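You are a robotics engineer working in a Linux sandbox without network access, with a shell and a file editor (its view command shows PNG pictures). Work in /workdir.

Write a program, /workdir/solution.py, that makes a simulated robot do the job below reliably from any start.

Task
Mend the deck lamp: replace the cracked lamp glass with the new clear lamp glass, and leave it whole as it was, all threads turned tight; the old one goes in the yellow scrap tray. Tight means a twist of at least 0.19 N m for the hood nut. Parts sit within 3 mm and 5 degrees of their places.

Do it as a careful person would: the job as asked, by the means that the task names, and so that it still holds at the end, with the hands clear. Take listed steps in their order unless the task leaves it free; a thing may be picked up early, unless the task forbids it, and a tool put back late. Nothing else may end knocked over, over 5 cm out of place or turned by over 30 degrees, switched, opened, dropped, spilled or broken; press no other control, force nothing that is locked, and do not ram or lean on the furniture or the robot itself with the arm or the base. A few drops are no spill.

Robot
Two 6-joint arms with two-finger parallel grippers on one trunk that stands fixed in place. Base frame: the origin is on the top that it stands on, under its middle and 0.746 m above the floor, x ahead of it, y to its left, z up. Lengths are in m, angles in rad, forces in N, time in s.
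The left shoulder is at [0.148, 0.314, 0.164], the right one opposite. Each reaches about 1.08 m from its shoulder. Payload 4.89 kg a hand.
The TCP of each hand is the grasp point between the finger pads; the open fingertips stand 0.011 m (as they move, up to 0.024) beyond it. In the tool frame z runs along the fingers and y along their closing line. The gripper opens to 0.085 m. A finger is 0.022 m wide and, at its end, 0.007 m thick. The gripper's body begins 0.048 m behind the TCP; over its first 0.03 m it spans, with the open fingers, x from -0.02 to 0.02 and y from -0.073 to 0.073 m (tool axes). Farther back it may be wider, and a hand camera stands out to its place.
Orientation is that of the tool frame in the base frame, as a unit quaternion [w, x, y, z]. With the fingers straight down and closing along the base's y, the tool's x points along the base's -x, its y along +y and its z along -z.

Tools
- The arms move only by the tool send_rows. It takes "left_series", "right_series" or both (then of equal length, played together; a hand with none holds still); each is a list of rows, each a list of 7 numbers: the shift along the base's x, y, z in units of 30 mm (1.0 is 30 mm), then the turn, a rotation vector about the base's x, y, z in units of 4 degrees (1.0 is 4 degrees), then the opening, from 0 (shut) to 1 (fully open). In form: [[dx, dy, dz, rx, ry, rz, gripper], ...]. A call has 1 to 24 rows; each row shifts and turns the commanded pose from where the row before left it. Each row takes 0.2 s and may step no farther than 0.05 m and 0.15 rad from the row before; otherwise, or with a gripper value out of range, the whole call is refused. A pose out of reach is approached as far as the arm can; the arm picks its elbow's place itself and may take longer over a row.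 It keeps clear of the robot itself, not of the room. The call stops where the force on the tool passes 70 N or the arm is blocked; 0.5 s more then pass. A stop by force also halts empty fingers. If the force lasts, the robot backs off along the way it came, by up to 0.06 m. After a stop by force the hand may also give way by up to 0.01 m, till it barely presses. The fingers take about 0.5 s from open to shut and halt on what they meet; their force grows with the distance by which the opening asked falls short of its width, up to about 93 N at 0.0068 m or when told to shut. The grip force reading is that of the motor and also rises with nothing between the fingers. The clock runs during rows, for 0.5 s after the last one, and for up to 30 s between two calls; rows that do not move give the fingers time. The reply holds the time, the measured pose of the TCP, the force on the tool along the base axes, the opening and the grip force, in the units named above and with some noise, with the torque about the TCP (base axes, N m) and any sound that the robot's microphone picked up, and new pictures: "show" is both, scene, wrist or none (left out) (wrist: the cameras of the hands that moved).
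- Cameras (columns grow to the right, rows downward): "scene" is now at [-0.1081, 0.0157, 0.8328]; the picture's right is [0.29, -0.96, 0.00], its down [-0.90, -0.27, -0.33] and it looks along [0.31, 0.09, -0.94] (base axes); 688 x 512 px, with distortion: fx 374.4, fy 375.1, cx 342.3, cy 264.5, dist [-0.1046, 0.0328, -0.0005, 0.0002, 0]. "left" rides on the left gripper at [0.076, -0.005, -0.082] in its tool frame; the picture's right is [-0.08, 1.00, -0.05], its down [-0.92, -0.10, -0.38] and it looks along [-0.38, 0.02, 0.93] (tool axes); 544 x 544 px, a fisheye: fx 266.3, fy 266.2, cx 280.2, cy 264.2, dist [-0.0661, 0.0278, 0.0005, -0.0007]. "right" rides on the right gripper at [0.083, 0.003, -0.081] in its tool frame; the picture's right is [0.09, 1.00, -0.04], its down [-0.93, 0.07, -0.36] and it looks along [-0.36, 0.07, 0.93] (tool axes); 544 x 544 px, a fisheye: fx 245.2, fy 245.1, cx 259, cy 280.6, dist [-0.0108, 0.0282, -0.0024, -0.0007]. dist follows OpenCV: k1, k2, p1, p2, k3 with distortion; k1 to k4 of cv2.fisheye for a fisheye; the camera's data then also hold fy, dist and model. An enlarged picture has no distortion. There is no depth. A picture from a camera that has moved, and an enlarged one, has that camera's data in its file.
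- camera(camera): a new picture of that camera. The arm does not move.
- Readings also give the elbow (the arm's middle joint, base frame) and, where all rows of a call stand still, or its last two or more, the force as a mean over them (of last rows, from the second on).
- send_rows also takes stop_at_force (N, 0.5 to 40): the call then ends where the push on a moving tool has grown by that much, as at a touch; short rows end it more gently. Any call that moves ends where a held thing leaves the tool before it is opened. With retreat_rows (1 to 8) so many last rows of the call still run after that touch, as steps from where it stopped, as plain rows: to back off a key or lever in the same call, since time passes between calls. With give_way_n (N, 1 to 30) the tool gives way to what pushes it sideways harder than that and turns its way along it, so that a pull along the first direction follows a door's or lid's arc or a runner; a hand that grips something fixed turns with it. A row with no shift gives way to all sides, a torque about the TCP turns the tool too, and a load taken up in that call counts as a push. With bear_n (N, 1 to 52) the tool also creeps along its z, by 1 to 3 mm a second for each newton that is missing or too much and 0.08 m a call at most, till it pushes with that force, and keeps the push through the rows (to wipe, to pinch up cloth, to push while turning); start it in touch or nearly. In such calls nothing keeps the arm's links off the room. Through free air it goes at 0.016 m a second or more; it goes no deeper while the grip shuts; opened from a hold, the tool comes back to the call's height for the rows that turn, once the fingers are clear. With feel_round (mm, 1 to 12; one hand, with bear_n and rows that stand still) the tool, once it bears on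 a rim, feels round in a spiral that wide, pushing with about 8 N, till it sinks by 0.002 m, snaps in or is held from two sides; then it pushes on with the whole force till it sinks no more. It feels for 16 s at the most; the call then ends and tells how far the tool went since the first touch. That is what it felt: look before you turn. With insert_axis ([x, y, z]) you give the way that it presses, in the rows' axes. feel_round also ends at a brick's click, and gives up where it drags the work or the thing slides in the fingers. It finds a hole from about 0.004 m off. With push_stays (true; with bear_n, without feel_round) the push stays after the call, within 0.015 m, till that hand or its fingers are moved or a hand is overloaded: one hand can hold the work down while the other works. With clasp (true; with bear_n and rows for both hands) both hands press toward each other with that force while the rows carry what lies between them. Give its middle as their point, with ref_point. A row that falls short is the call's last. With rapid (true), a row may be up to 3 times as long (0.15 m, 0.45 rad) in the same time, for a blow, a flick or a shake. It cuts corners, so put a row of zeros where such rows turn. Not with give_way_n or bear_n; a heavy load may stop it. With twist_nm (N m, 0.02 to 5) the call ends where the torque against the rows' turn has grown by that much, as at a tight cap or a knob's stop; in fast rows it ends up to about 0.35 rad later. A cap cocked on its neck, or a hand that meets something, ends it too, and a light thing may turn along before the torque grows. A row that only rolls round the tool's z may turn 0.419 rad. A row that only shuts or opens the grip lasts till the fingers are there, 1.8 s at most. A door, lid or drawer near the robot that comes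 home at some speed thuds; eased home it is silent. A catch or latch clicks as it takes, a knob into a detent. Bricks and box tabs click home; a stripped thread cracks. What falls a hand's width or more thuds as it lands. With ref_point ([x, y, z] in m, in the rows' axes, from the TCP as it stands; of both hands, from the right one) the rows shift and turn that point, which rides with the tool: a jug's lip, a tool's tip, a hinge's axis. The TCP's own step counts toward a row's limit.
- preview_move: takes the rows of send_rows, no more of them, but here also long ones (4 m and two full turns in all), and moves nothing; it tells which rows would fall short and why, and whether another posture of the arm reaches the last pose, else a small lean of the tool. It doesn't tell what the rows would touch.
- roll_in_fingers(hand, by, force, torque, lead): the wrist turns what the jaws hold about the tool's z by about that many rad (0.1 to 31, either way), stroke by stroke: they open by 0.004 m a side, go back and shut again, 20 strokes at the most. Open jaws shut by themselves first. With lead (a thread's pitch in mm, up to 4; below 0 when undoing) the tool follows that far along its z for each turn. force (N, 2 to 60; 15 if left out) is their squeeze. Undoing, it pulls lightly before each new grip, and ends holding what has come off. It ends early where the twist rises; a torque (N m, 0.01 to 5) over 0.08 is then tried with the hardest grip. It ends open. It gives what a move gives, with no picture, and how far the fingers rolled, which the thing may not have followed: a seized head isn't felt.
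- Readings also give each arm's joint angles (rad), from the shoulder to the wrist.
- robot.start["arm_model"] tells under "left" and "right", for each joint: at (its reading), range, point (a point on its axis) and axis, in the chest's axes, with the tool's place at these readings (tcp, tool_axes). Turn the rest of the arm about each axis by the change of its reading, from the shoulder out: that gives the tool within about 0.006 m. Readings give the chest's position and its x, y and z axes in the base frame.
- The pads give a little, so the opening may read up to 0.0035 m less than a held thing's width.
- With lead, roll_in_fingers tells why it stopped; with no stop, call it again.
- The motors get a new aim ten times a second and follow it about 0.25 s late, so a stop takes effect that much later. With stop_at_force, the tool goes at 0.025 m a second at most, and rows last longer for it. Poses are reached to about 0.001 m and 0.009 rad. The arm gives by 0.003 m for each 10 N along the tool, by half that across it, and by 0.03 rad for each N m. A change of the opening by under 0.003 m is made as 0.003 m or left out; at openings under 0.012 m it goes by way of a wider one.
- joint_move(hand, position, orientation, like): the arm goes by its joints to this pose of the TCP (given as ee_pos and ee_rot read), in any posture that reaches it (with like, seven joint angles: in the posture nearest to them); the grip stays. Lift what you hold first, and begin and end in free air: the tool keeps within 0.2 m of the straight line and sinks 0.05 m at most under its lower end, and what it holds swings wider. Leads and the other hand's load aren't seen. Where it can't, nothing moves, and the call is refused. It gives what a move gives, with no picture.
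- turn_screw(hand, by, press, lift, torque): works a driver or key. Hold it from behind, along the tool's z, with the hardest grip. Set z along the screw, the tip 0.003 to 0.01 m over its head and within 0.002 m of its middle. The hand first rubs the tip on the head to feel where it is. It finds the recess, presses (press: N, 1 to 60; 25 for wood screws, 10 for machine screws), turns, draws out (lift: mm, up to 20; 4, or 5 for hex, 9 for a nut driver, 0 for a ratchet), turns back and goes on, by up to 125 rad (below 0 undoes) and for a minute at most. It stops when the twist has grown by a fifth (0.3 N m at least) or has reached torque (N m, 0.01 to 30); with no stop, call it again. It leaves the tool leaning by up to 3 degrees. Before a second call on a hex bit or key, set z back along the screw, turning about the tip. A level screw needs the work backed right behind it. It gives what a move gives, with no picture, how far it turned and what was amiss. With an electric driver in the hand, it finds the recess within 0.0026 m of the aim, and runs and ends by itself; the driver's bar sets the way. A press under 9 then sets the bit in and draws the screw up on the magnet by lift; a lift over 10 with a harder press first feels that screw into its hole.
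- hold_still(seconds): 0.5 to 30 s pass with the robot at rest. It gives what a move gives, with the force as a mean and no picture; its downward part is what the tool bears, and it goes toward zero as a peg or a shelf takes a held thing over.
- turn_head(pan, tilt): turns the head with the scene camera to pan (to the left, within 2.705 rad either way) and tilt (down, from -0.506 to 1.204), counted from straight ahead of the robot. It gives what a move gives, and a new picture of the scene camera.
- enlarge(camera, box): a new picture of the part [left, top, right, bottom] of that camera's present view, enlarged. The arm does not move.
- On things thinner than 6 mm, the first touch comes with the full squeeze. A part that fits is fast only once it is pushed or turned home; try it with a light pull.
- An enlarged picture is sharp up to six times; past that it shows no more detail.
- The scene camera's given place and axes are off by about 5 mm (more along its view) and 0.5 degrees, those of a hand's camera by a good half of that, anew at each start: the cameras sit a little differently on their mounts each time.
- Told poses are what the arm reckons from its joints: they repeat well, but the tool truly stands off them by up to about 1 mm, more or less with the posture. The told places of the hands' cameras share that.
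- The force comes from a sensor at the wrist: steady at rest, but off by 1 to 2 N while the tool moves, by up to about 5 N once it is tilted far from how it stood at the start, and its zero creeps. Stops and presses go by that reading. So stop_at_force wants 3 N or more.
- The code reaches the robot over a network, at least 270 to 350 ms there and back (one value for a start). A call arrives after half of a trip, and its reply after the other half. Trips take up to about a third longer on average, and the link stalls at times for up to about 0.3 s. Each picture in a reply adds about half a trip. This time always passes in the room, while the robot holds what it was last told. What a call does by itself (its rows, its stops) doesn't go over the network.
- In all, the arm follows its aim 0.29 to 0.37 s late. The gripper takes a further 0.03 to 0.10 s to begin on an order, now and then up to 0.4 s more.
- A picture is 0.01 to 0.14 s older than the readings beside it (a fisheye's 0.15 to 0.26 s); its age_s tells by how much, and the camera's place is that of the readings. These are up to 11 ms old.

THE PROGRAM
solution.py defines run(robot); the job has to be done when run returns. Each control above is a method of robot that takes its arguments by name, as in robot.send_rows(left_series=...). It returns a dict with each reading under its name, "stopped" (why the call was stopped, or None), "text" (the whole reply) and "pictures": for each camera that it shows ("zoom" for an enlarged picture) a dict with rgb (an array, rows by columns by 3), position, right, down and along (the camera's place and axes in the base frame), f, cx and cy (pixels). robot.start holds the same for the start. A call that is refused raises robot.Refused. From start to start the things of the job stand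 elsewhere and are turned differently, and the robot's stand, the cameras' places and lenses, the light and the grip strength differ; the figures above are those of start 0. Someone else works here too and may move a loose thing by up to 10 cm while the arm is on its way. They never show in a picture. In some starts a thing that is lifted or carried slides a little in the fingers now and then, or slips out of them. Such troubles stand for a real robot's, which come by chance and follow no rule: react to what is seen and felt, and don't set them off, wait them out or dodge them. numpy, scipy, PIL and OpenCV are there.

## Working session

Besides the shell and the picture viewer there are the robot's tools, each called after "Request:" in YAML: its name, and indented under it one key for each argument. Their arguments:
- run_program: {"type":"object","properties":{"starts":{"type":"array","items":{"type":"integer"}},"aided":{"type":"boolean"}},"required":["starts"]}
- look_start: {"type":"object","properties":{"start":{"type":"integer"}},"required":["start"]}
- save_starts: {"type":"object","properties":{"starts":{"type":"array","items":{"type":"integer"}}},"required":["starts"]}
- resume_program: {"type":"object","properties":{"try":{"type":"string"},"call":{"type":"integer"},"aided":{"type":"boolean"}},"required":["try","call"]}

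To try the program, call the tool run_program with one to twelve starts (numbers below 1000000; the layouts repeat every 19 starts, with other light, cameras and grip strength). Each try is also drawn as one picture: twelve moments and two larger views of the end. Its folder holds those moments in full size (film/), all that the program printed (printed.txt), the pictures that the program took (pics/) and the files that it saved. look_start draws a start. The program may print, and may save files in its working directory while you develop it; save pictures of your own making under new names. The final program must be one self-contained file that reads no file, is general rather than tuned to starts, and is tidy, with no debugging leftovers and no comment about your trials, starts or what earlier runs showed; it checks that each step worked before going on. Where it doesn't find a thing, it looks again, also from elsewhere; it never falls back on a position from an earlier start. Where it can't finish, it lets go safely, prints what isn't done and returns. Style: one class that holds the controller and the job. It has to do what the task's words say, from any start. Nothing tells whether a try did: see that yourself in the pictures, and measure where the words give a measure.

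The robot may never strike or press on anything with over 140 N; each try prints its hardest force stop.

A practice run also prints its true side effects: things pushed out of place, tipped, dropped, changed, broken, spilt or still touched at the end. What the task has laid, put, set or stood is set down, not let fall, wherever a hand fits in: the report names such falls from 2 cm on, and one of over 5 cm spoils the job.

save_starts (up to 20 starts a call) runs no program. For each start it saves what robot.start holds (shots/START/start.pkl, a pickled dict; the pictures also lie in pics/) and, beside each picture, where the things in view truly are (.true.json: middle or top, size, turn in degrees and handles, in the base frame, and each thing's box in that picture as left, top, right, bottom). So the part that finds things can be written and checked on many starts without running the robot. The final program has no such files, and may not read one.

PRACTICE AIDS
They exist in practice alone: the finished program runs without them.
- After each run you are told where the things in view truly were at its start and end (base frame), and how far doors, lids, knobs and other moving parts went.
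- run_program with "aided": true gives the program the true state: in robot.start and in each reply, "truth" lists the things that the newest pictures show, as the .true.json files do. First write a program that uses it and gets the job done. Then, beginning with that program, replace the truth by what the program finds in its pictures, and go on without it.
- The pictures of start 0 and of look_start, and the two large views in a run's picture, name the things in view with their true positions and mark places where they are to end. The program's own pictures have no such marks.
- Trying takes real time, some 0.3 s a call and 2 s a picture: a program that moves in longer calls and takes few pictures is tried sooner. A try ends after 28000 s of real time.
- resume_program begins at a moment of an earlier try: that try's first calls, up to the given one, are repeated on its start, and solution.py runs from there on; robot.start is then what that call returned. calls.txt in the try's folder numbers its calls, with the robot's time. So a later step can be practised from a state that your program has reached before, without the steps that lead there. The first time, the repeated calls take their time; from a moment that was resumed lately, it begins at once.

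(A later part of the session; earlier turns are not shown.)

```bash
cd /workdir/dev; cat src/30_hand.py
```

```text
    # ---------------------------------------------------------------- the left hand

    def holds(self):
        """Poses in which the left fingertips bear on the tank and leave room for the right hand, the best first."""
        lamp, s = self.lamp(), self.size
        work = [(tip + rise * UP, down(lamp[3] + yaw * DEG)) for tip in self.posts for yaw in range(42, 139, 24) for rise in (.01, .05)]
        work = self.posture("right", np.array([p for p, _ in work]), np.array([R for _, R in work]))
        centres, radii, _ = self.balls("right", work, .034, [])
        other = np.column_stack([centres.reshape(-1, 3), np.tile(radii, len(centres))])
        angles = self.random.uniform([120, 30, 0], [200, 72, 360], (700, 3))
        for scatter in (6, 4, 2, 1, 0):
            azimuth, tilt, roll = angles.T[..., None] * DEG
            z = -np.sin(tilt) * level(azimuth[:, 0]) - np.cos(tilt) * UP
            x = unit(UP - z * z[:, 2:])
            R = np.stack([x, np.cross(z, x), z], -1) @ spin(roll * UP)
            p = lamp[:3] + (.047 * s + .012) * UP + .058 * s * level(azimuth[:, 0]) - z * (tips(0) - .009)
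            good = (tilt[:, 0] < 1.25) & np.all([self.links("left", self.posture("left", p + dz * UP, R))[2] for dz in (-.012, 0, .012)], 0)
            if not good.any():
                return []
            angles, p, R = angles[good], p[good], R[good]
            gaps, tank = self.gaps("left", self.posture("left", p - .012 * UP, R), 0, other=other), 6 + len(self.walls)
            gaps[:, -4:, tank] = 1
            gaps[:, -4:, tank + 1:] += .02
            gaps[:, :, [tank - 2, tank]] += .03
            gaps[:, :, 1] = np.maximum(gaps[:, :, 1], .0085 + .15 * gaps[:, :, 1])
            order = np.argsort(-gaps.min((1, 2)))
            best = angles[order[:10]]
            angles = np.vstack([best, np.repeat(best, 15, 0) + self.random.normal(size=(15 * len(best), 3)) * scatter * [1, 1, 3]])
        return [(p[i], R[i]) for i in order[:40:10] if gaps[i].min() > .004]

    def hold_lamp(self):
        """Presses the lamp on the table with the left fingertips, unless they are doing so."""
        if self.pressing():
            return
        for p, R in self.holds():
            self.let_lamp_go(rest=False)
            self.open(0, "left")
            if not self.travel("left", p + .012 * UP, R, needed=False):
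                continue
            self.shift("left", [0, 0, 0], rest=2)
            self.unloaded = self.force("left")
            if self.shift("left", -.022 * UP, step=.002, stop_at_force=4):
                self.shift("left", [0, 0, 0], rest=8, bear_n=HOLD_FORCE, insert_axis=[0, 0, -1], push_stays=True)
                if self.pressing() and "leant on" not in self.now["text"]:
                    return
        raise RuntimeError("the left hand cannot hold the lamp")

    def pressing(self):
        return self.unloaded is not None and (self.force("left") - self.unloaded)[2] > .55 * HOLD_FORCE

    def let_lamp_go(self, rest=True):
        if self.unloaded is not None:
            self.unloaded = None
            self.shift("left", .026 * UP, step=.004)
            self.anchor("left")
            if rest:
                self.rest("left")

    # ---------------------------------------------------------------- taking and putting

    def grip_point(self, name, pose, R=down(0)):
        """Where the TCP is when a hand with these axes takes a part."""
        depth = self.measure(name, "depth")
        along, inside = (depth, .008) if lies(pose) else (depth / 2, -depth / 2)
        contact = pose[:3] + along * frame(pose)[:, 2] + .006 * abs(R[2, 0]) * UP
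        return contact - (tips(self.measure(name, "width")) - inside) * R[:, 2]

    def hover_point(self, name, pose, R=down(0)):
        p = self.grip_point(name, pose, R)
        return p - (max(top for *_, top in self.pillars(name, pose)) + .042 - p[2]) * R[:, 2]

    def grips(self, name, pose, on_lamp):
        """The hand's axes for taking or putting a part at this pose, the handiest first, and the room that each leaves."""
        leans = LEANS.get(name, [0]) + ([] if on_lamp else [-.2, -.35])
        if lies(pose):
            yaws, leans = pose[3] + np.radians([180, 0]), [0, -.2, -.35]
        elif name == "hood":
            yaws = pose[3] + np.radians([180, 165, 150, 135, 120, 90, 45, 0])
        elif on_lamp:
            yaws = self.lamp()[3] + np.radians([90, 100, 80, 110, 70, 120, 60])
        else:
            yaws = np.radians(sorted(range(-90, 270, 15), key=lambda yaw: abs(yaw - 95)))
        choices = [down(yaw, lean) for lean in leans for yaw in yaws]
        poses = [(point(name, self.facing(name, pose, R), R), R) for R in choices for point in (self.grip_point, self.hover_point)]
        skip = (name, "posts", *self.fitted) if on_lamp else (name,)
        return choices, self.room("right", poses, width=self.measure(name, "width") + .014, load=[], skip=skip).reshape(-1, 2).min(1)

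    def grip_axes(self, name, pose, on_lamp, tried=()):
        """The handiest grip that leaves room enough, unlike those tried."""
        choices, room = self.grips(name, pose, on_lamp)
        if room.max() < -.008:
            raise RuntimeError(f"the hand has no room at the {name}")
        drawbacks = [.01 * sum(np.abs(R - old).max() < .1 for old in tried) + .04 * abs(R[2, 0] - choices[0][2, 0]) for R in choices]
        return choices[(np.where(room < -.008, -1, np.minimum(room, .018)) - drawbacks + 1e-6 * np.arange(len(room))[::-1]).argmax()]

    def facing(self, name, pose, R):
        """A lying part has two like ends: its pose is counted from the one on the side of the hand's camera."""
        if lies(pose) and R[:, 0] @ level(pose[3]) < 0:
            return pose + [*(-self.measure(name, "foot") * level(pose[3])), np.pi, 0, 0, 0]
        return pose

    def surround(self, name):
        """Finds a part from above and lowers the open fingers around it; returns its pose."""
        self.open(self.measure(name, "width") + .014)
        tried = []
        for _ in range(6):
            on_lamp = name in self.fitted
            R = self.grip_axes(name, self.place(name), on_lamp, tried)
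            guess = self.facing(name, self.place(name), R)
            shape, turn = self.shape(name, lies(guess)), .3 if lies(guess) else .15 * (name == "hood")
            self.travel("right", self.hover_point(name, guess, R), R)
            pose = self.find(shape, guess, [.012, .012, .009, turn])
            if pose is None:
                self.sight_lamp_again() if on_lamp else self.search(name, guess)
                continue
            self.note(name, pose)
            R = R if lies(pose) else self.grip_axes(name, pose, on_lamp, tried)
            p, above = self.grip_point(name, pose, R), self.hover_point(name, pose, R)
            self.travel("right", above + .008 * R[:, 2], R)
            if not self.line("right", p, R, step=.005, stop_at_force=5) and np.linalg.norm(self.pose()[0] - p) < .003:
                seen = self.find(shape, pose, [.003, .003, .002, turn / 5])
                if seen is not None:
                    return seen
            else:
                tried.append(R)
            self.line("right", above)
        raise RuntimeError(f"the fingers do not get around the {name}")

    def note(self, name, pose):
        """Keeps where a part was seen; a part on the lamp tells where the lamp is."""
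        if name not in self.fitted:
            self.loose[name] = pose
        elif name in NUTS:
            self.posts[NUTS.index(name), :2] = pose[:2]
        else:
            self.posts[:, :2] += pose[:2] - self.lamp()[:2]

    def close(self, name, squeeze):
        self.squeeze["right"] = squeeze
        return self.row(width=self.measure(name, "width"))

    def lift(self, name, pose):
        """Grips the part between the fingers and lifts it; returns whether it came along."""
        on_lamp = name in self.fitted
        self.send("right", [self.close(name, .005)])
        p, R = self.pose()
        if name != "hood":
            pose = np.array([*pose[:3], np.arctan2(R[1, 0], R[0, 0]), *pose[4:]])
        rise = self.seat(name)[2] + self.measure(name, "free") - pose[2] if on_lamp else .008
        if not self.holding() or self.shift("right", rise * UP, step=.003, stop_at_force=4 if name in NUTS else 14):
            self.line("right", p, step=.003, stop_at_force=10)
            self.open(self.measure(name, "width") + .01)
            return False
        self.fitted.discard(name)
        self.loose.pop(name, None)
        self.held = name, R.T @ (pose[:3] - p), R.T @ frame(pose)
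        self.load["right"] = [(*(self.held[1] + self.held[2] @ [0, y, z]), r) for y, z, r in self.measure(name, "balls")]
        self.shift("right", (.045 if on_lamp and "glass" in name else .012) * UP, step=.012)
        return True

    def tool_pose(self, goal, yaw):
        """The pose of the tool at which the held part stands upright at the goal, with this yaw."""
        _, offset, axes = self.held
        R = spin(yaw * UP) @ axes.T
        return goal[:3] - R @ offset, R

    def carry(self, goal, yaw, rise):
        """Brings the held part above a goal; returns whether it is still in the fingers."""
        p, R = self.tool_pose(goal, yaw)
        return self.holding() and self.travel("right", p + rise * UP, R) and self.sight_held()

    def lower(self, goal, yaw, rise):
        """Lowers the held part till it bears, slowly from this height on; returns how far above the goal it ends."""
        p, R = self.tool_pose(goal, yaw)
        self.line("right", np.array([*p[:2], self.pose()[0][2]]), R)
        if not self.line("right", p + rise * UP, R, step=.005, stop_at_force=4):
            self.shift("right", -(rise + .004) * UP, step=.0015, stop_at_force=4)
        return self.pose()[0][2] - p[2]

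    def release(self, leave=True):
        """Opens the fingers; returns where the part is by the hand's reckoning."""
        name, offset, axes = self.held
        p, R = self.pose()
        pose = np.array([*(p + R @ offset), Rotation.from_matrix(R @ axes).as_euler("ZXY")[0], 0, 0, self.size])
        self.held = None
        self.open(self.measure(name, "width") + .01)
        if leave:
            self.line("right", np.array([*p[:2], self.hover_point(name, pose)[2]]), step=.012)
        return pose

    def free_points(self, name):
        """Places for a part on the bare table that are in nobody's way, those near the lamp first."""
        space = ndimage.distance_transform_edt(self.bare)[::4, ::4].ravel() * CELL
        points = GRID[::4, ::4].reshape(-1, 3) + self.table * UP
        pillars = np.array([q for key, group in self.things().items() for q in np.array(group) + [0, 0, .03 * ("glass" in key), 0]])
        space = np.min([space, (cdist(points[:, :2], pillars[:, :2]) - pillars[:, 2]).min(1),
                        (points @ self.leaflet[:, :3].T - self.leaflet[:, 3]).max(1)], 0)
        points = points[(space > (.09 if name == "hood" else .05)) & (points[:, 0] > .1) & (points[:, 1] < self.posts[1, 1])]
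        return points[np.argsort(np.linalg.norm(points - self.posts[0], axis=1))]

    def free_spot(self, name):
        """A pose on the bare table at which the held part can be set down."""
        points = self.free_points(name) + self.measure(name, "foot") * UP
        for some in np.array_split(points, len(points) // 40 + 1):
            goal = self.reachable(name, some, [150, 120] if name == "hood" else [90], .025)
            if goal is not None:
                return goal
        raise RuntimeError(f"there is no room to lay down the {name}")

    def tray_spot(self, name):
        """A pose for a part near the middle of the tray."""
        points = GRID[np.linalg.norm(GRID[..., :2] - self.tray.mean((0, 1)), axis=-1) < .08]
        depth = np.array([self.in_tray(point) for point in points])
        cost = .1 * np.linalg.norm(points[:, :2] - cv2.minEnclosingCircle(self.tray)[0], axis=1) - depth
        points = points[np.argsort(cost)][:np.count_nonzero(depth > .04)] + (self.table + .004 + self.measure(name, "foot")) * UP
        goal = self.reachable(name, points[::3], [90, 120, 60], .018, ("tray",))
        if goal is None:
            raise RuntimeError("the tray is out of reach")
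        return goal

    def in_tray(self, point):
        """How far inside the tray's rim a point is."""
        return cv2.pointPolygonTest(self.tray * 1000, (float(point[0] * 1000), float(point[1] * 1000)), True) / 1000

    def reachable(self, name, points, yaws, margin, skip=()):
        """The first pose of the held part at these points for which the arm has room, or None."""
        turn = Rotation.from_matrix(down(0) @ self.held[2]).as_euler("ZXY")[0]
        goals = np.array([[*point, yaw * DEG + turn, 0, 0, self.size] for point in points for yaw in yaws])
        if not len(goals):
            return None
        poses = [self.tool_pose(goal[:3] + dz * UP, goal[3]) for goal in goals for dz in (-.006, .05)]
        good = self.room("right", poses, width=self.measure(name, "width") + .014, load=[], skip=skip).reshape(-1, 2).min(1) > margin
        return goals[good.argmax()] if good.any() else None

    def lay_down(self, name):
        """Sets the held part on the table, or the cracked glass in the tray; returns whether it got there."""
        scrap = name == "cracked glass"
        for _ in range(4):
            goal = self.tray_spot(name) if scrap else self.free_spot(name)
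            if not self.carry(goal, goal[3], .055 if scrap else .025):
                return False
            if not scrap or self.over_tray(goal):
                if abs(self.lower(goal, goal[3], .006)) < .0035:
                    self.loose[name] = self.release()
                    return True
                self.shift("right", .05 * UP)
            if not self.rest("right"):
                return False
            self.map_table()
        raise RuntimeError(f"the {name} cannot be set down")

    def stand_up(self, name):
        """Sets down a part that was taken lying, with the hand leaning so far that it settles on its foot."""
        height, lean = (.024, .96) if name in NUTS else (self.measure(name, "foot") + self.measure(name, "depth") + .008, 1.36)
        lean = min(lean, np.pi / 2 + np.arcsin(self.pose()[1][2, 0]))
        poses = [(point + height * UP, down(yaw * DEG, lean)) for point in self.free_points(name)[:600:5] for yaw in range(0, 360, 30)]
        postures = self.posture("right", np.array([p for p, _ in poses]), np.array([R for _, R in poses]))
        gaps = self.gaps("right", postures, width=self.measure(name, "width") + .01, load=[])
        gaps[:, 35:, 4 + len(self.walls)] = 1
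        for i in np.flatnonzero(gaps.min((1, 2)) > .03)[:12:3]:
            if self.travel("right", poses[i][0] + .025 * UP, poses[i][1], needed=False):
                if self.shift("right", -.04 * UP, step=.002, stop_at_force=4):
                    return
            if not self.holding():
                return
        raise RuntimeError(f"the {name} cannot be stood up")

    def over_tray(self, goal):
        """Whether the hand's camera shows the tray around a goal, or its two unhidden corners where they were."""
        known, R = self.tray, self.pose()[1]
        if not self.spot_tray(self.picture("right")):
            return False
        diagonals = R[:2, :2] @ [[.7, .7], [.7, -.7]]
        moved_by = np.abs((self.tray @ diagonals).max(0) - (known @ diagonals).max(0)).max()
        there, self.tray = self.in_tray(goal) > .035 or moved_by < .02, known
        return there

    def put_on(self, name):
        """Puts the held part on the lamp; returns whether it got there."""
        ends = [NUTS.index(name)] if name in NUTS else [0, 1] if name == "hood" else []
        slack = .0095 * self.size if name in NUTS else .0015
        for attempt in range(7):
            R = self.grip_axes(name, self.seat(name), True)
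            turn = 0 if name == "hood" else Rotation.from_matrix(R @ self.held[2]).as_euler("ZXY")[0] - self.lamp()[3]
            rise = .052 if name in NUTS else .06
            if not self.carry(self.seat(name), self.lamp()[3] + turn, rise):
                return False
            if not self.sight_lamp(ends):
                self.sight_lamp_again()
                continue
            goal = self.seat(name)
            goal[:3] += .0008 * (attempt > 1) * level(attempt * 2.5)
            left = self.lower(goal, goal[3] + turn, self.measure(name, "free"))
            if left < slack and self.holding():
                self.release(leave=name not in NUTS)
                self.fitted.add(name)
                return True
            self.shift("right", (rise - left) * UP, step=.006)
        raise RuntimeError(f"the {name} does not go on the lamp")

    def recover(self, name, lost):
        """Finds a part that left the fingers at this pose: back on its seat, or else on the table."""
        if np.linalg.norm((lost - self.seat(name))[:2]) < .07:
            self.fitted.add(name)
            guess = self.seat(name) + [0, 0, .005, 0, 0, 0, 0]
            R = self.grip_axes(name, guess, True)
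            self.travel("right", self.hover_point(name, guess, R) + .02 * UP, R)
            if self.find(self.shape(name), guess, [.005, .005, .008, .1 * (name == "hood")], least=.5) is not None:
                return
        self.search(name, lost)

    def bring(self, name, put, prepare=None):
        """Takes a part and puts it somewhere; looks for it again if it is lost on the way or has to be taken anew."""
        for _ in range(8):
            pose = prepare(name) if prepare and name in self.fitted else self.surround(name)
            if not self.lift(name, pose):
                continue
            if lies(pose):
                self.stand_up(name)
            elif put != self.lay_down and self.pose()[1][2, 0] < -.17:
                self.lay_down(name)
            elif put(name):
                return
            if self.held:
                self.recover(name, self.release())
        raise RuntimeError(f"the {name} could not be moved")

    # ---------------------------------------------------------------- the nuts

    def turning_room(self, name, yaws):
        """Whether the open hand has room around a nut on the lamp, for each of these yaws."""
        poses = [(self.grip_point(name, self.seat(name)), down(yaw)) for yaw in yaws]
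        return self.room("right", poses, width=.036, load=[], skip=("posts", *self.fitted)) > .003

    def swing(self, name):
        """The yaws between which the hand that is around a nut can turn, the lower one first."""
        for least in (30 * DEG, 10 * DEG):
            R, ends = self.aim["right"][1], []
            for step in (-6 * DEG, 6 * DEG):
                yaws = np.arctan2(-R[1, 0], -R[0, 0]) + step * np.arange(18)
                clear = self.turning_room(name, yaws) & ((yaws - self.lamp()[3] - np.pi / 2) / step < 8.2)
                rows = [self.row(turn=step * UP)] * (np.r_[clear[1:], False].argmin() + 1)
                while len(rows) > 1 and "right hand would fall short" in self.call("preview_move", right_series=rows):
                    rows.pop()
                ends.append(yaws[len(rows) - 1])
            if ends[1] - ends[0] > least:
                return np.array(ends)
            self.surround_anew(name)
        raise RuntimeError(f"the hand has no room to turn the {name}")

    def surround_anew(self, name):
        self.shift("right", .03 * UP, step=.005)
        return self.surround(name)

    def jolted(self):
        """Whether the right hand has met something hard or has been pushed off its aim."""
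        met = any(word in (self.now.get("stopped") or "") for word in ("limit", "blocked"))
        return met or np.linalg.norm(self.pose()[0] - self.aim["right"][0]) > .0035

    def sight_nut(self, name, pose):
        """Opens the fingers around a nut on its post and returns its pose; after a jolt, they come down on it anew."""
        jolted = self.jolted()
        self.open(self.measure(name, "width") + (.014 if jolted else .008))
        seen = None if jolted else self.find(NUT, pose, [.004, .004, .003])
        if seen is None:
            seen = self.surround_anew(name)
        self.note(name, seen)
        return seen

    def wind_back(self, name, pose, yaw):
        """Rows that open the fingers and take them to this yaw, centred on the nut."""
        here, axes = self.aim["right"]
        turn = Rotation.from_matrix(down(yaw) @ axes.T).as_rotvec()
        roll = axes[:, 2] * (turn @ axes[:, 2])
        count = int(np.linalg.norm(roll) / .41) + 1
        self.squeeze["right"] = 0.0
        rows = [self.row(width=self.measure(name, "width") + .008)] + [self.row(turn=roll / count)] * count
        rest = Rotation.from_matrix(down(yaw) @ (spin(roll) @ axes).T).as_rotvec()
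        return rows + [self.row(shift=self.grip_point(name, pose) - here, turn=rest)]

    def turn(self, name, pose, rounds, step=None, squeeze=.0045, push=0.0, **limit):
        """Turns a nut up its thread by strokes, slowly if given a step; returns its pose and whether it resisted."""
        self.hold_lamp()
        yaws = self.swing(name)
        angle = np.clip(2 * np.pi * rounds, -np.ptp(yaws), np.ptp(yaws))
        lead, count = PITCH * angle / (2 * np.pi), int(abs(angle) / (step or .41)) + 1
        for _ in range(round(rounds * PITCH / lead)):
            rows = self.wind_back(name, pose, yaws.mean() - angle / 2) + [self.close(name, squeeze)]
            stroke = [self.row(shift=bool(step) * (lead - push) / count * UP, turn=angle / count * UP)] * count
            if step:
                stopped = self.send("right", rows) or self.send("right", stroke, **limit)
            else:
                stopped = self.send("right", rows + stroke)
            pose, resisted = pose + [0, 0, lead, 0, 0, 0, 0], "torque" in stopped or self.now["right_wrist_torque"][2] > .1
            if resisted or "reach" in stopped or self.jolted():
                break
        return self.sight_nut(name, pose), resisted

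    def unscrew(self, name):
        """Breaks a nut loose and turns it till it rises no more; returns its pose, with the fingers around it."""
        self.hold_lamp()
        pose = self.surround(name)
        for squeeze in (.005, .0065, .012, .012):
            if pose[2] - self.seat(name)[2] < .002:
                pose = self.turn(name, pose, .125, step=.035, squeeze=squeeze)[0]
            for _ in range(14):
                before = pose[2]
                pose = self.turn(name, pose, 1.1)[0]
                if pose[2] - before < .4 * PITCH:
                    break
            if pose[2] - self.seat(name)[2] > .003:
                self.send("right", self.wind_back(name, pose, self.swing(name).mean()))
                return pose
        raise RuntimeError(f"the {name} does not come off")

    def screw_down(self, name):
        """Runs the nut between the fingers down its thread and tightens it."""
        pose = self.seat(name)
        pose[2] += self.pose()[0][2] - self.grip_point(name, pose)[2]
        pose = self.sight_nut(name, pose)
        first, tries = pose[2], 0
        for _ in range(30):
            left = (pose[2] - self.seat(name)[2]) / PITCH
            if left > 2 and first - pose[2] < .4 * PITCH:
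                pose, resisted = self.turn(name, pose, -.3, step=.075, push=.0005, twist_nm=.15)
            elif left > .8:
                pose, resisted = self.turn(name, pose, -min(left - .55, 1.1))
            else:
                pose, resisted = self.turn(name, pose, -.3, step=.075, twist_nm=.15)
            if resisted and pose[2] - self.seat(name)[2] > .002:
                pose = self.turn(name, pose, .3, step=.075)[0]
            elif resisted:
                if self.tighten(name, pose, TWISTS[tries]):
                    return
                pose, tries = self.sight_nut(name, pose), tries + 1
                if tries == len(TWISTS):
                    break
        raise RuntimeError(f"the {name} does not get tight")

    def tighten(self, name, pose, twist, times=2):
        """Turns a nut till the wrist has felt this twist so many times; returns False if it still runs free."""
        yaw, felt = self.swing(name) @ [.35, .65], 0
        for attempt in range(8):
            self.hold_lamp()
            self.send("right", self.wind_back(name, pose, yaw))
            stopped = self.call("roll_in_fingers", hand="right", by=.3, force=30, torque=twist)["stopped"]
            self.aim["right"] = self.pose()
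            felt += "torque asked" in (stopped or "")
            pose = self.sight_nut(name, pose)
            if felt == times or not felt and attempt == 4:
                break
        if felt:
            self.line("right", self.hover_point(name, pose), step=.012)
        return felt > 0
```

```bash
cd /workdir/dev; cat src/40_job.py; cat mk.py; cat ed.py
```

```text
    # ---------------------------------------------------------------- the job

    @staticmethod
    def perch(heading):
        """The left arm stretched upward at this heading."""
        return np.array([heading, np.interp(heading, [-1, 0, 1.2, 2.3], [.12, .2, .2, 0]), *REST["left"][2:]])

    def follow(self, hand, chain):
        """Takes an arm through postures that need no route."""
        if self.send(hand, self.rows_along(hand, [self.posture(hand, *self.aim[hand]), *chain])):
            raise RuntimeError(f"the {hand} arm is blocked")
        self.anchor(hand)

    def free_shoulder(self):
        """If the left shoulder all but touches the lamp, lifts the forearm alone and then turns the shoulder away."""
        stance, turns = self.stance("left"), np.outer([0, -.35, .35], np.eye(6)[0])

        def room():
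            return self.gaps("left", stance + turns)[:, :16, 6 + len(self.walls):].min((1, 2))

        if room()[0] < .015:
            self.scan_for_glass()
            slope = sum(self.now["left_joint angles"][1:4])
            arc = .392 * np.array([[0, np.sin(a), np.cos(a), 0, 0, 0] for a in np.linspace(slope, min(slope, 1.2), 5)])
            chain = stance + arc[1:] - arc[0]
            self.follow("left", [*chain, chain[-1] + turns[room().argmax()]])

    def raise_arms(self):
        """Lifts the hands up and a little ahead, so that no upper arm leans back onto what stands beside it."""
        with suppress(RuntimeError):
            self.set_lamp(self.spot_lamp())
        if self.posts is not None:
            self.free_shoulder()
        for hand, goal in (("left", self.perch(self.stance("left")[0])), ("right", REST["right"])):
            chain = np.array([self.stance(hand)] * 2 + [goal])
            chain[0, 1:3] = np.maximum(chain[0, 1:3], [.26, .48])
            chain[1, 1:3] = goal[1:3]
            self.follow(hand, chain)

    def sweep_room(self, heading=REST["left"][0], skip=()):
        """The least clearance from what the raised left arm draws nearer to in turning to this heading."""
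        gaps = self.gaps("left", np.linspace(self.stance("left"), self.perch(heading), 80), skip=skip).min(1)
        return gaps.min(0)[gaps.min(0) < gaps[0] - .0005].min(initial=1)

    def swing_left(self, margin):
        """Turns the raised left arm to its rest, or else from the lamp the other way; returns whether it is at rest."""
        others = np.arange(2.3, self.stance("left")[0], -.05) if "clear glass" in self.loose else []
        for heading in (REST["left"][0], *others):
            if self.sweep_room(heading) > margin:
                self.follow("left", [self.perch(heading)])
                break
        return np.abs(self.stance("left") - REST["left"]).max() < .03

    def scan_for_glass(self):
        """Notes where the clear glass stands, if the scene camera shows it."""
        for dx, dy in ((0, .15), (.1, .25)):
            pose, fit = self.scan("clear glass", self.lamp() + [dx, dy, 0, 0, 0, 0, 0], .13)
            if fit >= .42:
                self.loose["clear glass"] = pose
                return

    def survey_lamp(self):
        self.open(.05)
        for _ in range(3):
            self.set_lamp(self.spot_lamp())
            scene = self.picture("scene")
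            self.spot_leaflet(scene)
            self.spot_tray(scene)
            self.scan_for_glass()
            self.swing_left(.014)
            done = self.calibrate()
            self.open(.05)
            self.rest("right")
            if done:
                seen = self.find(WHOLE_LAMP, self.lamp(), [.025, .025], "scene", .3)
                if seen is not None:
                    self.mount["scene"][:3] += np.array([scene[key] for key in AXES]) @ (self.lamp() - seen)[:3]
                return
        raise RuntimeError("the nuts are not to be seen clearly")

    def make_way(self):
        """Swings the left arm round, after moving what its shoulder would meet."""
        for _ in range(4):
            self.rest("right")
            self.scan_for_glass()
            if self.swing_left(.003):
                return
            self.map_table()
            if self.sweep_room(skip=["clear glass"]) > .003:
                self.bring("clear glass", self.lay_down)
            else:
                self.shift_lamp()
        raise RuntimeError("the left arm has no room to swing round")

    def shift_lamp(self):
        """Sets the lamp down a little farther from the left shoulder."""
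        posts, choices = self.posts, []
        others = np.array([q for key, group in self.things().items() if key in ("mast", "tray", "clear glass") for q in group])
        for far in (.008, .014, .02, .026):
            for angle in np.radians(range(-120, 1, 15)):
                self.posts = posts + far * level(angle)
                beside = (np.linalg.norm(others[:, :2] - self.lamp()[:2], axis=1) - others[:, 2]).min() - .081 * self.size
                worth = min(self.sweep_room(skip=["clear glass"]), .012) + min(beside, .006)
                worth += .007 * self.turning_room(NUTS[0], self.lamp()[3] + np.radians(range(42, 139, 6))).mean()
                choices.append((worth - .15 * far, far, angle))
        self.posts = posts
        _, far, angle = max(choices)
        pose = self.surround("hood")
        self.send("right", [self.close("hood", .007)])
        self.shift("right", .007 * UP, step=.002)
        self.shift("right", far * level(angle), step=.005, stop_at_force=8)
        self.shift("right", -.011 * UP, step=.0015, stop_at_force=8)
        moved_by = (self.pose()[0] - pose[:3]) * [1, 1, 0]
        self.open(self.measure("hood", "width") + .014)
        self.line("right", self.hover_point("hood", pose) + moved_by, step=.012)
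        self.posts = posts + moved_by
        if not self.sight_lamp():
            raise RuntimeError("the lamp is not where it was set down")

    def map_table(self):
        for pan in (None, 0.0, -.5, .5):
            if pan is not None:
                self.lenses["scene"] = self.call("turn_head", pan=pan, tilt=1.2)["pictures"]["scene"]
            scene = self.picture("scene")
            self.bare = ndimage.binary_closing(coloured(scene, self.table, 110, 45, .1))
            if self.spot_tray(scene):
                return scene
        raise RuntimeError("the tray is not to be seen")

    def survey_table(self):
        self.rest("right")
        self.spot_leaflet(self.map_table())
        self.search("clear glass", self.lamp() + [0, .15, 0, 0, 0, 0, 0])

    def remove(self, name):
        self.bring(name, self.lay_down, self.unscrew if name in NUTS else None)

    def check_scrap(self):
        for _ in range(3):
            self.rest("right")
            self.let_lamp_go()
            self.map_table()
            self.search("cracked glass", self.loose["cracked glass"])
            if self.in_tray(self.middle("cracked glass", self.loose["cracked glass"])) > .025:
                return
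            self.remove("cracked glass")
        raise RuntimeError("the cracked glass does not stay in the tray")

    def fit(self, name):
        """Puts the glass or the hood on the lamp and sees that it sits right."""
        for _ in range(3):
            self.bring(name, self.put_on)
            pose = self.find(self.shape(name), self.seat(name), [.006, .006, .008, .05 * (name == "hood"), .06, .06], count=10000)
            if pose is None:
                self.search(name, self.seat(name))
            elif (np.abs(pose - self.seat(name)) < [.0025, .0025, .002, .06, .04, .04, 1]).all():
                return
        raise RuntimeError(f"the {name} does not sit right")

    def fasten(self, name):
        self.hold_lamp()
        self.bring(name, self.put_on)
        self.screw_down(name)

    def try_nut(self, name):
        """Feels that a nut is still tight."""
        if not self.tighten(name, self.surround(name), TWISTS[0], 1):
            self.screw_down(name)

    def withdraw(self):
        self.rest("right")
        self.let_lamp_go()

    def steps(self):
        return [("raise the arms", self.raise_arms),
                ("find the lamp", self.survey_lamp),
                ("swing the left arm aside", self.make_way),
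                ("find the tray and the clear glass", self.survey_table),
                *((f"take off the {name}", partial(self.remove, name)) for name in (*NUTS, "hood", "cracked glass")),
                ("see the cracked glass in the tray", self.check_scrap),
                *((f"put on the {name}", partial(self.fit, name)) for name in ("clear glass", "hood")),
                *((f"screw on the {name}", partial(self.fasten, name)) for name in NUTS),
                (f"try the {NUTS[0]} once more", partial(self.try_nut, NUTS[0])),
                ("take the hands away", self.withdraw)]

    def let_go(self):
        """Sets down what the right hand holds and lifts both hands clear."""
        def empty_hand():
            if self.held and not self.lay_down(self.held[0]):
                self.release()

        def lift_hand():
            if self.held:
                self.shift("right", (self.table - self.pose()[0][2]) * UP, step=.004, stop_at_force=4)
            self.open(self.width["right"] + .008)
            self.shift("right", .06 * UP, step=.005, stop_at_force=8)

        for action in (empty_hand, lift_hand, partial(self.let_lamp_go, rest=False)):
            with suppress(RuntimeError, self.robot.Refused):
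                action()

    def run(self):
        steps = self.steps()
        for i, (_, step) in enumerate(steps):
            try:
                step()
            except (RuntimeError, self.robot.Refused) as trouble:
                self.let_go()
                print(f"Stopped: {trouble}. Not done: {'; '.join(title for title, _ in steps[i:])}.")
                return
        print("The lamp is mended and the cracked glass is in the tray.")


def run(robot):
    LampJob(robot).run()
import sys,glob,argparse,py_compile
a=argparse.ArgumentParser(); a.add_argument('--final',action='store_true'); a.add_argument('--state'); a.add_argument('--first',type=int,default=0); a.add_argument('--last',type=int,default=99); a.add_argument('--extra'); a=a.parse_args()
s=''.join(open(f).read() for f in sorted(glob.glob('/workdir/dev/src/*.py')))
if not a.final:
    s+=open('/workdir/dev/devlayer.py').read()+f"FIRST,LASTSTEP={a.first},{a.last}\nSTATE={open(glob.glob(a.state)[0]).read() if a.state else ''!r}\n"
    if a.extra: s+=open(a.extra).read()
open('/workdir/solution.py','w').write(s); compile(s,'solution.py','exec'); print(s.count('\n'),'lines')
import glob
def rep(a,b,n=1):
    hits=[f for f in sorted(glob.glob('/workdir/dev/src/*.py'))+['/workdir/dev/devlayer.py'] if a in open(f).read()]
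    total=sum(open(f).read().count(a) for f in hits)
    assert total==n,(total,a)
    for f in hits:
        s=open(f).read(); open(f,'w').write(s.replace(a,b))
def meth(name,new):
    """replace a whole method"""
    import re
    for f in sorted(glob.glob('/workdir/dev/src/*.py')):
        s=open(f).read(); m=re.search(r'^    def '+name+r'\(.*?(?=^    def |^    @|^    # ---|^def |\Z)',s,re.S|re.M)
        if m:
            old=m[0]; tail=old[len(old.rstrip('\n')):]
            open(f,'w').write(s[:m.start()]+(new.strip('\n')+tail if new else '')+s[m.end():]); return
    raise KeyError(name)
```

```bash
cd /workdir/dev; cat devlayer.py; ls; ls ../runs | tail -30; cat ti.sh ti.py ev.py; ls x*.py
```

```text
# ======================= development layer
import builtins, pickle, base64, zlib, traceback, sys, os
np.set_printoptions(precision=4, suppress=True, linewidth=200)
_LOG=open('log.txt','w')
def log(*a): builtins.print(*a,file=_LOG,flush=True)
def mm(v,d=1): return '['+' '.join(f'{x*1000:.{d}f}' for x in np.ravel(v))+']'
def ps(q): return mm(q[:3])+' a['+' '.join(f'{x/DEG:.1f}' for x in q[3:6])+f'] s{q[6]:.3f}'
_match=match; LAST={}; SEEN={}
def match(picture,shape,guess,span,random,count=3000):
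    q,f=_match(picture,shape,guess,span,random,count); LAST.update(pic=picture,q=q,f=f); return q,f
_ls=least_squares
def least_squares(*a,**k):
    r=_ls(*a,**k); log('  CAL',mm(r.x[:3]),np.degrees(r.x[3:6]).round(2),'s',r.x[11].round(4),'res',r.fun.round(2)); return r
SHAPES={id(v):k for k,v in list(globals().items()) if k.isupper() and isinstance(v,list)}
TRUE={'NUT':('hood nut',0),'LYING_NUT':('hood nut',0),'GLASS':('glass',0),'LYING_GLASS':('glass',0),'HOOD':('lamp hood',.0506),'WHOLE_LAMP':('deck lamp',.157),'HOODED_LAMP':('deck lamp',.157),'OPEN_LAMP':('deck lamp',.157)}
class Dev(LampJob):
    n=0; truth=[]
    def call(self,name,**k):
        r=super().call(name,**k); self.n+=1
        if 'truth' in r and name in('camera','enlarge'):
            self.truth=r['truth']
            for t in self.truth:
                c=np.array(t.get('centre',t.get('top')))
                if 'nut' not in t['name']:
                    o=SEEN.setdefault(t['name'],c)
                    if np.linalg.norm(o-c)>.008 and abs(o[2]-c[2])<.003: log('  TRUEMOVED',t['name'],o,c)
                    SEEN[t['name']]=c
        if name in('send_rows','hold_still','roll_in_fingers'):
            h='left' if 'left_series' in k else 'right'; p,R=self.pose(h); f=sys._getframe(); st=[]
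            while f and f.f_code.co_name!='run': st.append(f.f_code.co_name); f=f.f_back
            st=[x for x in st if x not in('call','send','bring','remove','fit','fasten')][::-1]
            lean=np.degrees(R[:2,2]).round(1)
            log(f"{self.n} [{r['time']:.0f}] {'.'.join(st[-4:])} {h[0]} p{mm(p)} y{np.degrees(np.arctan2(-R[1,0],-R[0,0])):.1f} {lean if h=='right' else ''} F{self.force(h).round(1)} T{r[h+'_wrist_torque'][2]} w{r[h+'_gripper_width']*1000:.1f} g{r[h+'_grasp_force']:.0f} {(r['stopped'] or '')[:70]}")
            if h=='right' and self.unloaded is not None and self.n%10==0: log('      L',(self.force('left')-self.unloaded).round(1))
            for t in r['text'].split('\n'):
                if not t.startswith(('time','left_','right_','chest','head pan','left joints allow','right joints allow','stopped','hardest press','stops so far','fingers rolled','strokes')): log('   >>',t[:200])
        return r
    def grip_axes(self,name,pose,on_lamp,tried=()):
        c,room=self.grips(name,pose,on_lamp)
        if room.max()<-.008: log('  NOGRIP',name,room.max())
        R=super().grip_axes(name,pose,on_lamp,tried); i=np.abs(np.array(c)-R).max((1,2)).argmin()
        if room[i]<.012 or abs(R[2,0]-c[0][2,0])>.05: log(f'  GRIP {name} room {room[i]*1000:.0f} lean {R[2,0]:.2f}')
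        return R
    def look(self,shape,guess,span,camera='right',*a,**k):
        r=super().look(shape,guess,span,camera,*a,**k); q,f,p=LAST['q'],LAST['f'],LAST['pic']; nm=SHAPES.get(id(shape),'?'); e=''
        if nm in TRUE:
            c=[t for t in self.truth if TRUE[nm][0] in t['name'] and 'centre' in t]
            if c:
                t=min(c,key=lambda t:np.linalg.norm(t['centre'][:2]-q[:2])); e=f"err{mm(q[:3]-[*t['centre'][:2],t['foot_top_z'][1]-TRUE[nm][1]*self.size])} y{t['yaw']:.0f} t{t['tilt']}"
        log(f"{self.n}   FIND {nm} {camera[0]} {'ok' if f>=.42 else 'NONE'} {f:.2f} {ps(q)} d{mm((q-guess)[:3])} {e}")
        im=p['rgb'][...,::-1].copy()
        for u,v in project(p,outline(shape,q[None],p['position'])[0][0]): cv2.circle(im,(int(u*16),int(v*16)),24,(255,255,0),-1,cv2.LINE_AA,4)
        cv2.putText(im,f'{self.n} {nm} {f:.2f}',(5,22),0,.8,(255,0,255),2); cv2.imwrite(f'f{self.n:04d}.jpg',im,[1,80])
        return r
    def route(self,hand,goal,margin=.018):
        r=super().route(hand,goal,margin)
        if r is None:
            D=self.gaps(hand,np.array([self.stance(hand),goal])); log('  NOROUTE',hand,margin,goal,[(d.min().round(4),tuple(map(int,np.unravel_index(d.argmin(),d.shape)))) for d in D],{k:len(v) for k,v in self.things().items()})
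        return r
    def spot_leaflet(self,p):
        super().spot_leaflet(p); log('  LEAF',ps(LAST['q']),LAST['f'])
    def spot_tray(self,p):
        r=super().spot_tray(p); log('  TRAY',r,r and cv2.minAreaRect(self.tray*1000)); return r
    def dump(self,tag):
        d={k:v for k,v in self.__dict__.items() if k not in('robot','now','truth')}
        d['lenses']={c:{k:(np.zeros(v.shape,np.uint8) if k=='rgb' else v) for k,v in l.items() if k!='edges'} for c,l in self.lenses.items()}
        open(f'state_{self.n:04d}_{tag}.b64','w').write(base64.b64encode(zlib.compress(pickle.dumps(d))).decode())
    def swing(self,name):
        r=super().swing(name); log('  SWING',np.degrees(r).round()); return r
    def hold_lamp(self): super().hold_lamp(); log('  HOLD',self.stance('left').round(3))
    def screw_down(self,name): self.dump('screw'); return super().screw_down(name)
    def tighten(self,*a): self.dump('tighten'); return super().tighten(*a)
    def put_on(self,name): self.dump('puton'); return super().put_on(name)
    def let_go(self): log(traceback.format_exc()); self.dump('fail'); super().let_go()
    def steps(self):
        def wrap(i,t,s):
            def run(): log(f'=== {i} {t}'); self.dump(f's{i}'); s()
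            return t,run
        S=[wrap(i,*s) for i,s in enumerate(super().steps())]
        return ([wrap(-1,'extra',lambda:extra(self))] if 'extra' in globals() else [])+S[FIRST:LASTSTEP]+([wrap(99,'post',lambda:post(self))] if 'post' in globals() else [])
def run(robot):
    if STATE: robot.start.setdefault('pictures',{})
    j=Dev(robot)
    for t in robot.start.get('truth',[]): SEEN[t['name']]=np.array(t.get('centre',t.get('top')))
    if STATE: j.__dict__.update(pickle.loads(zlib.decompress(base64.b64decode(STATE))))
    j.run()
base.py
bl.py
dbg.py
devlayer.py
e1.py
e2.py
e3.py
e4.py
e5.py
e6.py
e7.py
e8.py
ed.py
ev.py
fit_self.py
fl.sh
fm.py
geo.py
h1.py
h2.py
h3.py
h4.py
h5.py
h6.py
kin.py
last.sh
lg.py
m1.py
m2.py
m3.py
m4.py
m5.py
m6.py
m7.py
mk.py
mont.py
off.py
ol.py
ov.py
p.py
probe2.pkl
self.npz
sl.sh
src
src_037
src_051
st.py
t.py
t38.py
t51.py
t63.py
t_hold.py
t_hold2.py
t_route.py
ti.py
ti.sh
tw.py
vt.py
x1.py
x2.py
x3.py
x4.py
x48.py
x5.py
x55.py
x57.py
x6.py
x7.py
x8.py
x86.py
x_base.py
x_probe.py
x_push.py
x_tw.py
xdrop.py
047_start78
049_start152
049_start323
049_start76
049_start92
050_start10
050_start12
050_start14
050_start15
050_start152
050_start18
050_start23
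050_start323
050_start54
050_start6
050_start76
050_start92
051_start76
051_start79
051_start80
051_start81
051_start82
051_start83
051_start84
051_start86
051_start87
051_start88
051_start90
051_start92
052_start86
for d in ../runs/$1_start*; do echo -n "${d##*start} "; awk '/^=== 11/,0' $d/log.txt | grep -E "^===|tighten.tighten r|try_nut.tighten r|FIND NUT" | python3 -c "
import sys,re
o='';prev='';last=None
for l in sys.stdin:
    if l.startswith('==='): o+=' |'
    elif 'FIND' in l:
        y=int(l.split()[-2][1:]) if 'err' in l else 0
        if 'tighten' in prev: o+=f' {(last-y+180)%360-180}'+('T' if 'torque asked' in prev else '?')
        last=y
    prev=l
print(o)"; done
import sys,re,glob
for d in sorted(sum([glob.glob(f'/workdir/runs/{r}_start*') for r in sys.argv[1:]],[])):
    o='';last=0;t0=0;pend=None
    for l in open(d+'/log.txt'):
        m=re.match(r'\d+ \[(\d+)\]',l)
        if l.startswith('===') and o: o+=' |'
        if m:
            t=int(m[1])
            if re.search(r'tighten r ',l) and re.search(r'tighten r ',prev): pend=('T' if 'torque asked' in l else '?' if t-t0<9 else 's')
            t0=t; prev=l
        if 'FIND NUT' in l and 'err' in l:
            y=int(l.split()[-2][1:])
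            if pend: o+=f' {(last-y+180)%360-180}{pend}'; pend=None
            last=y
    print(d[-11:],o)
import sys,glob,re
for d in sorted(glob.glob(f'/workdir/runs/{sys.argv[1]}_start*'),key=lambda d:int(d.split('start')[-1])):
    print('##',d.split('/')[-1]); prev=''; step=''
    for l in open(d+'/log.txt'):
        l=l.rstrip(); show=False
        if l.startswith('==='): step=l[4:6]
        if re.search(r'TRUEMOVED|NOROUTE|>>|held thing|limit|blocked|Error|nothing',l): show=True
        if 'FIND' in l and 'NONE' in l and not re.search(r'WHOLE_LAMP s|GLASS s',l): show=True
        if 'FIND' in l and 'carry' in prev:
            v=[abs(float(x)) for x in re.search(r' d\[([^]]*)\]',l)[1].split()]; a=[abs(float(x)) for x in re.search(r' a\[([^]]*)\]',l)[1].split()][1:]
            if max(v)>1.3 or max(a)>2: show=True
        if re.search(r'lift.shift.*stopped|surround.line.shift.*stopped|put_on.shift|lay_down.shift|travel.*stopped',l): show=True
        if show: print('  ',step,re.sub(' +',' ',l)[:170])
        prev=l
x1.py
x2.py
x3.py
x4.py
x48.py
x5.py
x55.py
x57.py
x6.py
x7.py
x8.py
x86.py
x_base.py
x_probe.py
x_push.py
x_tw.py
xdrop.py
```

```bash
cd /workdir/dev; cat x86.py 2>/dev/null; ls -d ../runs/052*; cat ../runs/052*/printed.txt | head -120
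```

```text
def rel(self):
    self.call('camera',camera='right'); p=self.pose()[0]
    n=min((t for t in self.truth if t['name']=='hood nut'),key=lambda t:np.linalg.norm(t['centre'][:2]-p[:2])); h=[t['yaw'] for t in self.truth if t['name'] in('deck lamp','lamp hood')]
    return f"nut {n['yaw']} lamp {h}"
def extra(self):
    name='left nut'; pose=self.sight_nut(name,self.seat(name)); yaw=self.swing(name)@[.35,.65]; print(rel(self))
    for force in FORCES:
        self.send("right", self.wind_back(name, pose, yaw)); t=self.now['time']
        if force:
            r=self.call("roll_in_fingers", hand="right", by=.3, force=force, torque=.4); self.aim["right"] = self.pose()
            msg=[l for l in r['text'].split('\n') if l.startswith(('fingers','strokes','stopped'))],r['stopped']
        else:
            self.send('right',[self.close(name,.012)]); msg=[(self.now['right_wrist_torque'][2],self.now['right_grasp_force'],self.now['right_gripper_width'])]
            for i in range(10):
                self.shift('right',[0,0,0],-2*DEG*UP); msg.append(self.now['right_wrist_torque'][2])
                if msg[-1]>.4: break
        dt=self.now['time']-t
        pose = self.sight_nut(name, pose); print(force,round(dt),msg,rel(self))
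FORCES=[60,60,60,0,0,60]
../runs/052_start86
nut 16.0 lamp [-97.0, -97.0]
60 6 (['fingers rolled: 0.297', 'strokes: 1'], None) nut 12.0 lamp [-97.0, -97.0]
60 13 (['fingers rolled: 0.279', 'strokes: 1'], None) nut 12.0 lamp [-97.0, -97.0]
60 13 (['fingers rolled: 0.297', 'strokes: 1'], None) nut 12.0 lamp [-97.0, -97.0]
0 14 [(0.12, 54.2, 0.0244), 0.23, 0.17, 0.13, 0.08, 0.03, -0.02, -0.06, 0.15, 0.32, 0.34] nut 10.0 lamp [-97.0, -97.0]
0 14 [(-0.14, 53.2, 0.0244), 0.28, 0.21, 0.19, 0.14, 0.07, 0.03, 0.0, -0.03, 0.11, 0.3] nut 10.0 lamp [-97.0, -97.0]
60 6 (['fingers rolled: 0.297', 'strokes: 1'], None) nut 10.0 lamp [-97.0, -97.0]
The lamp is mended and the cracked glass is in the tray.
```

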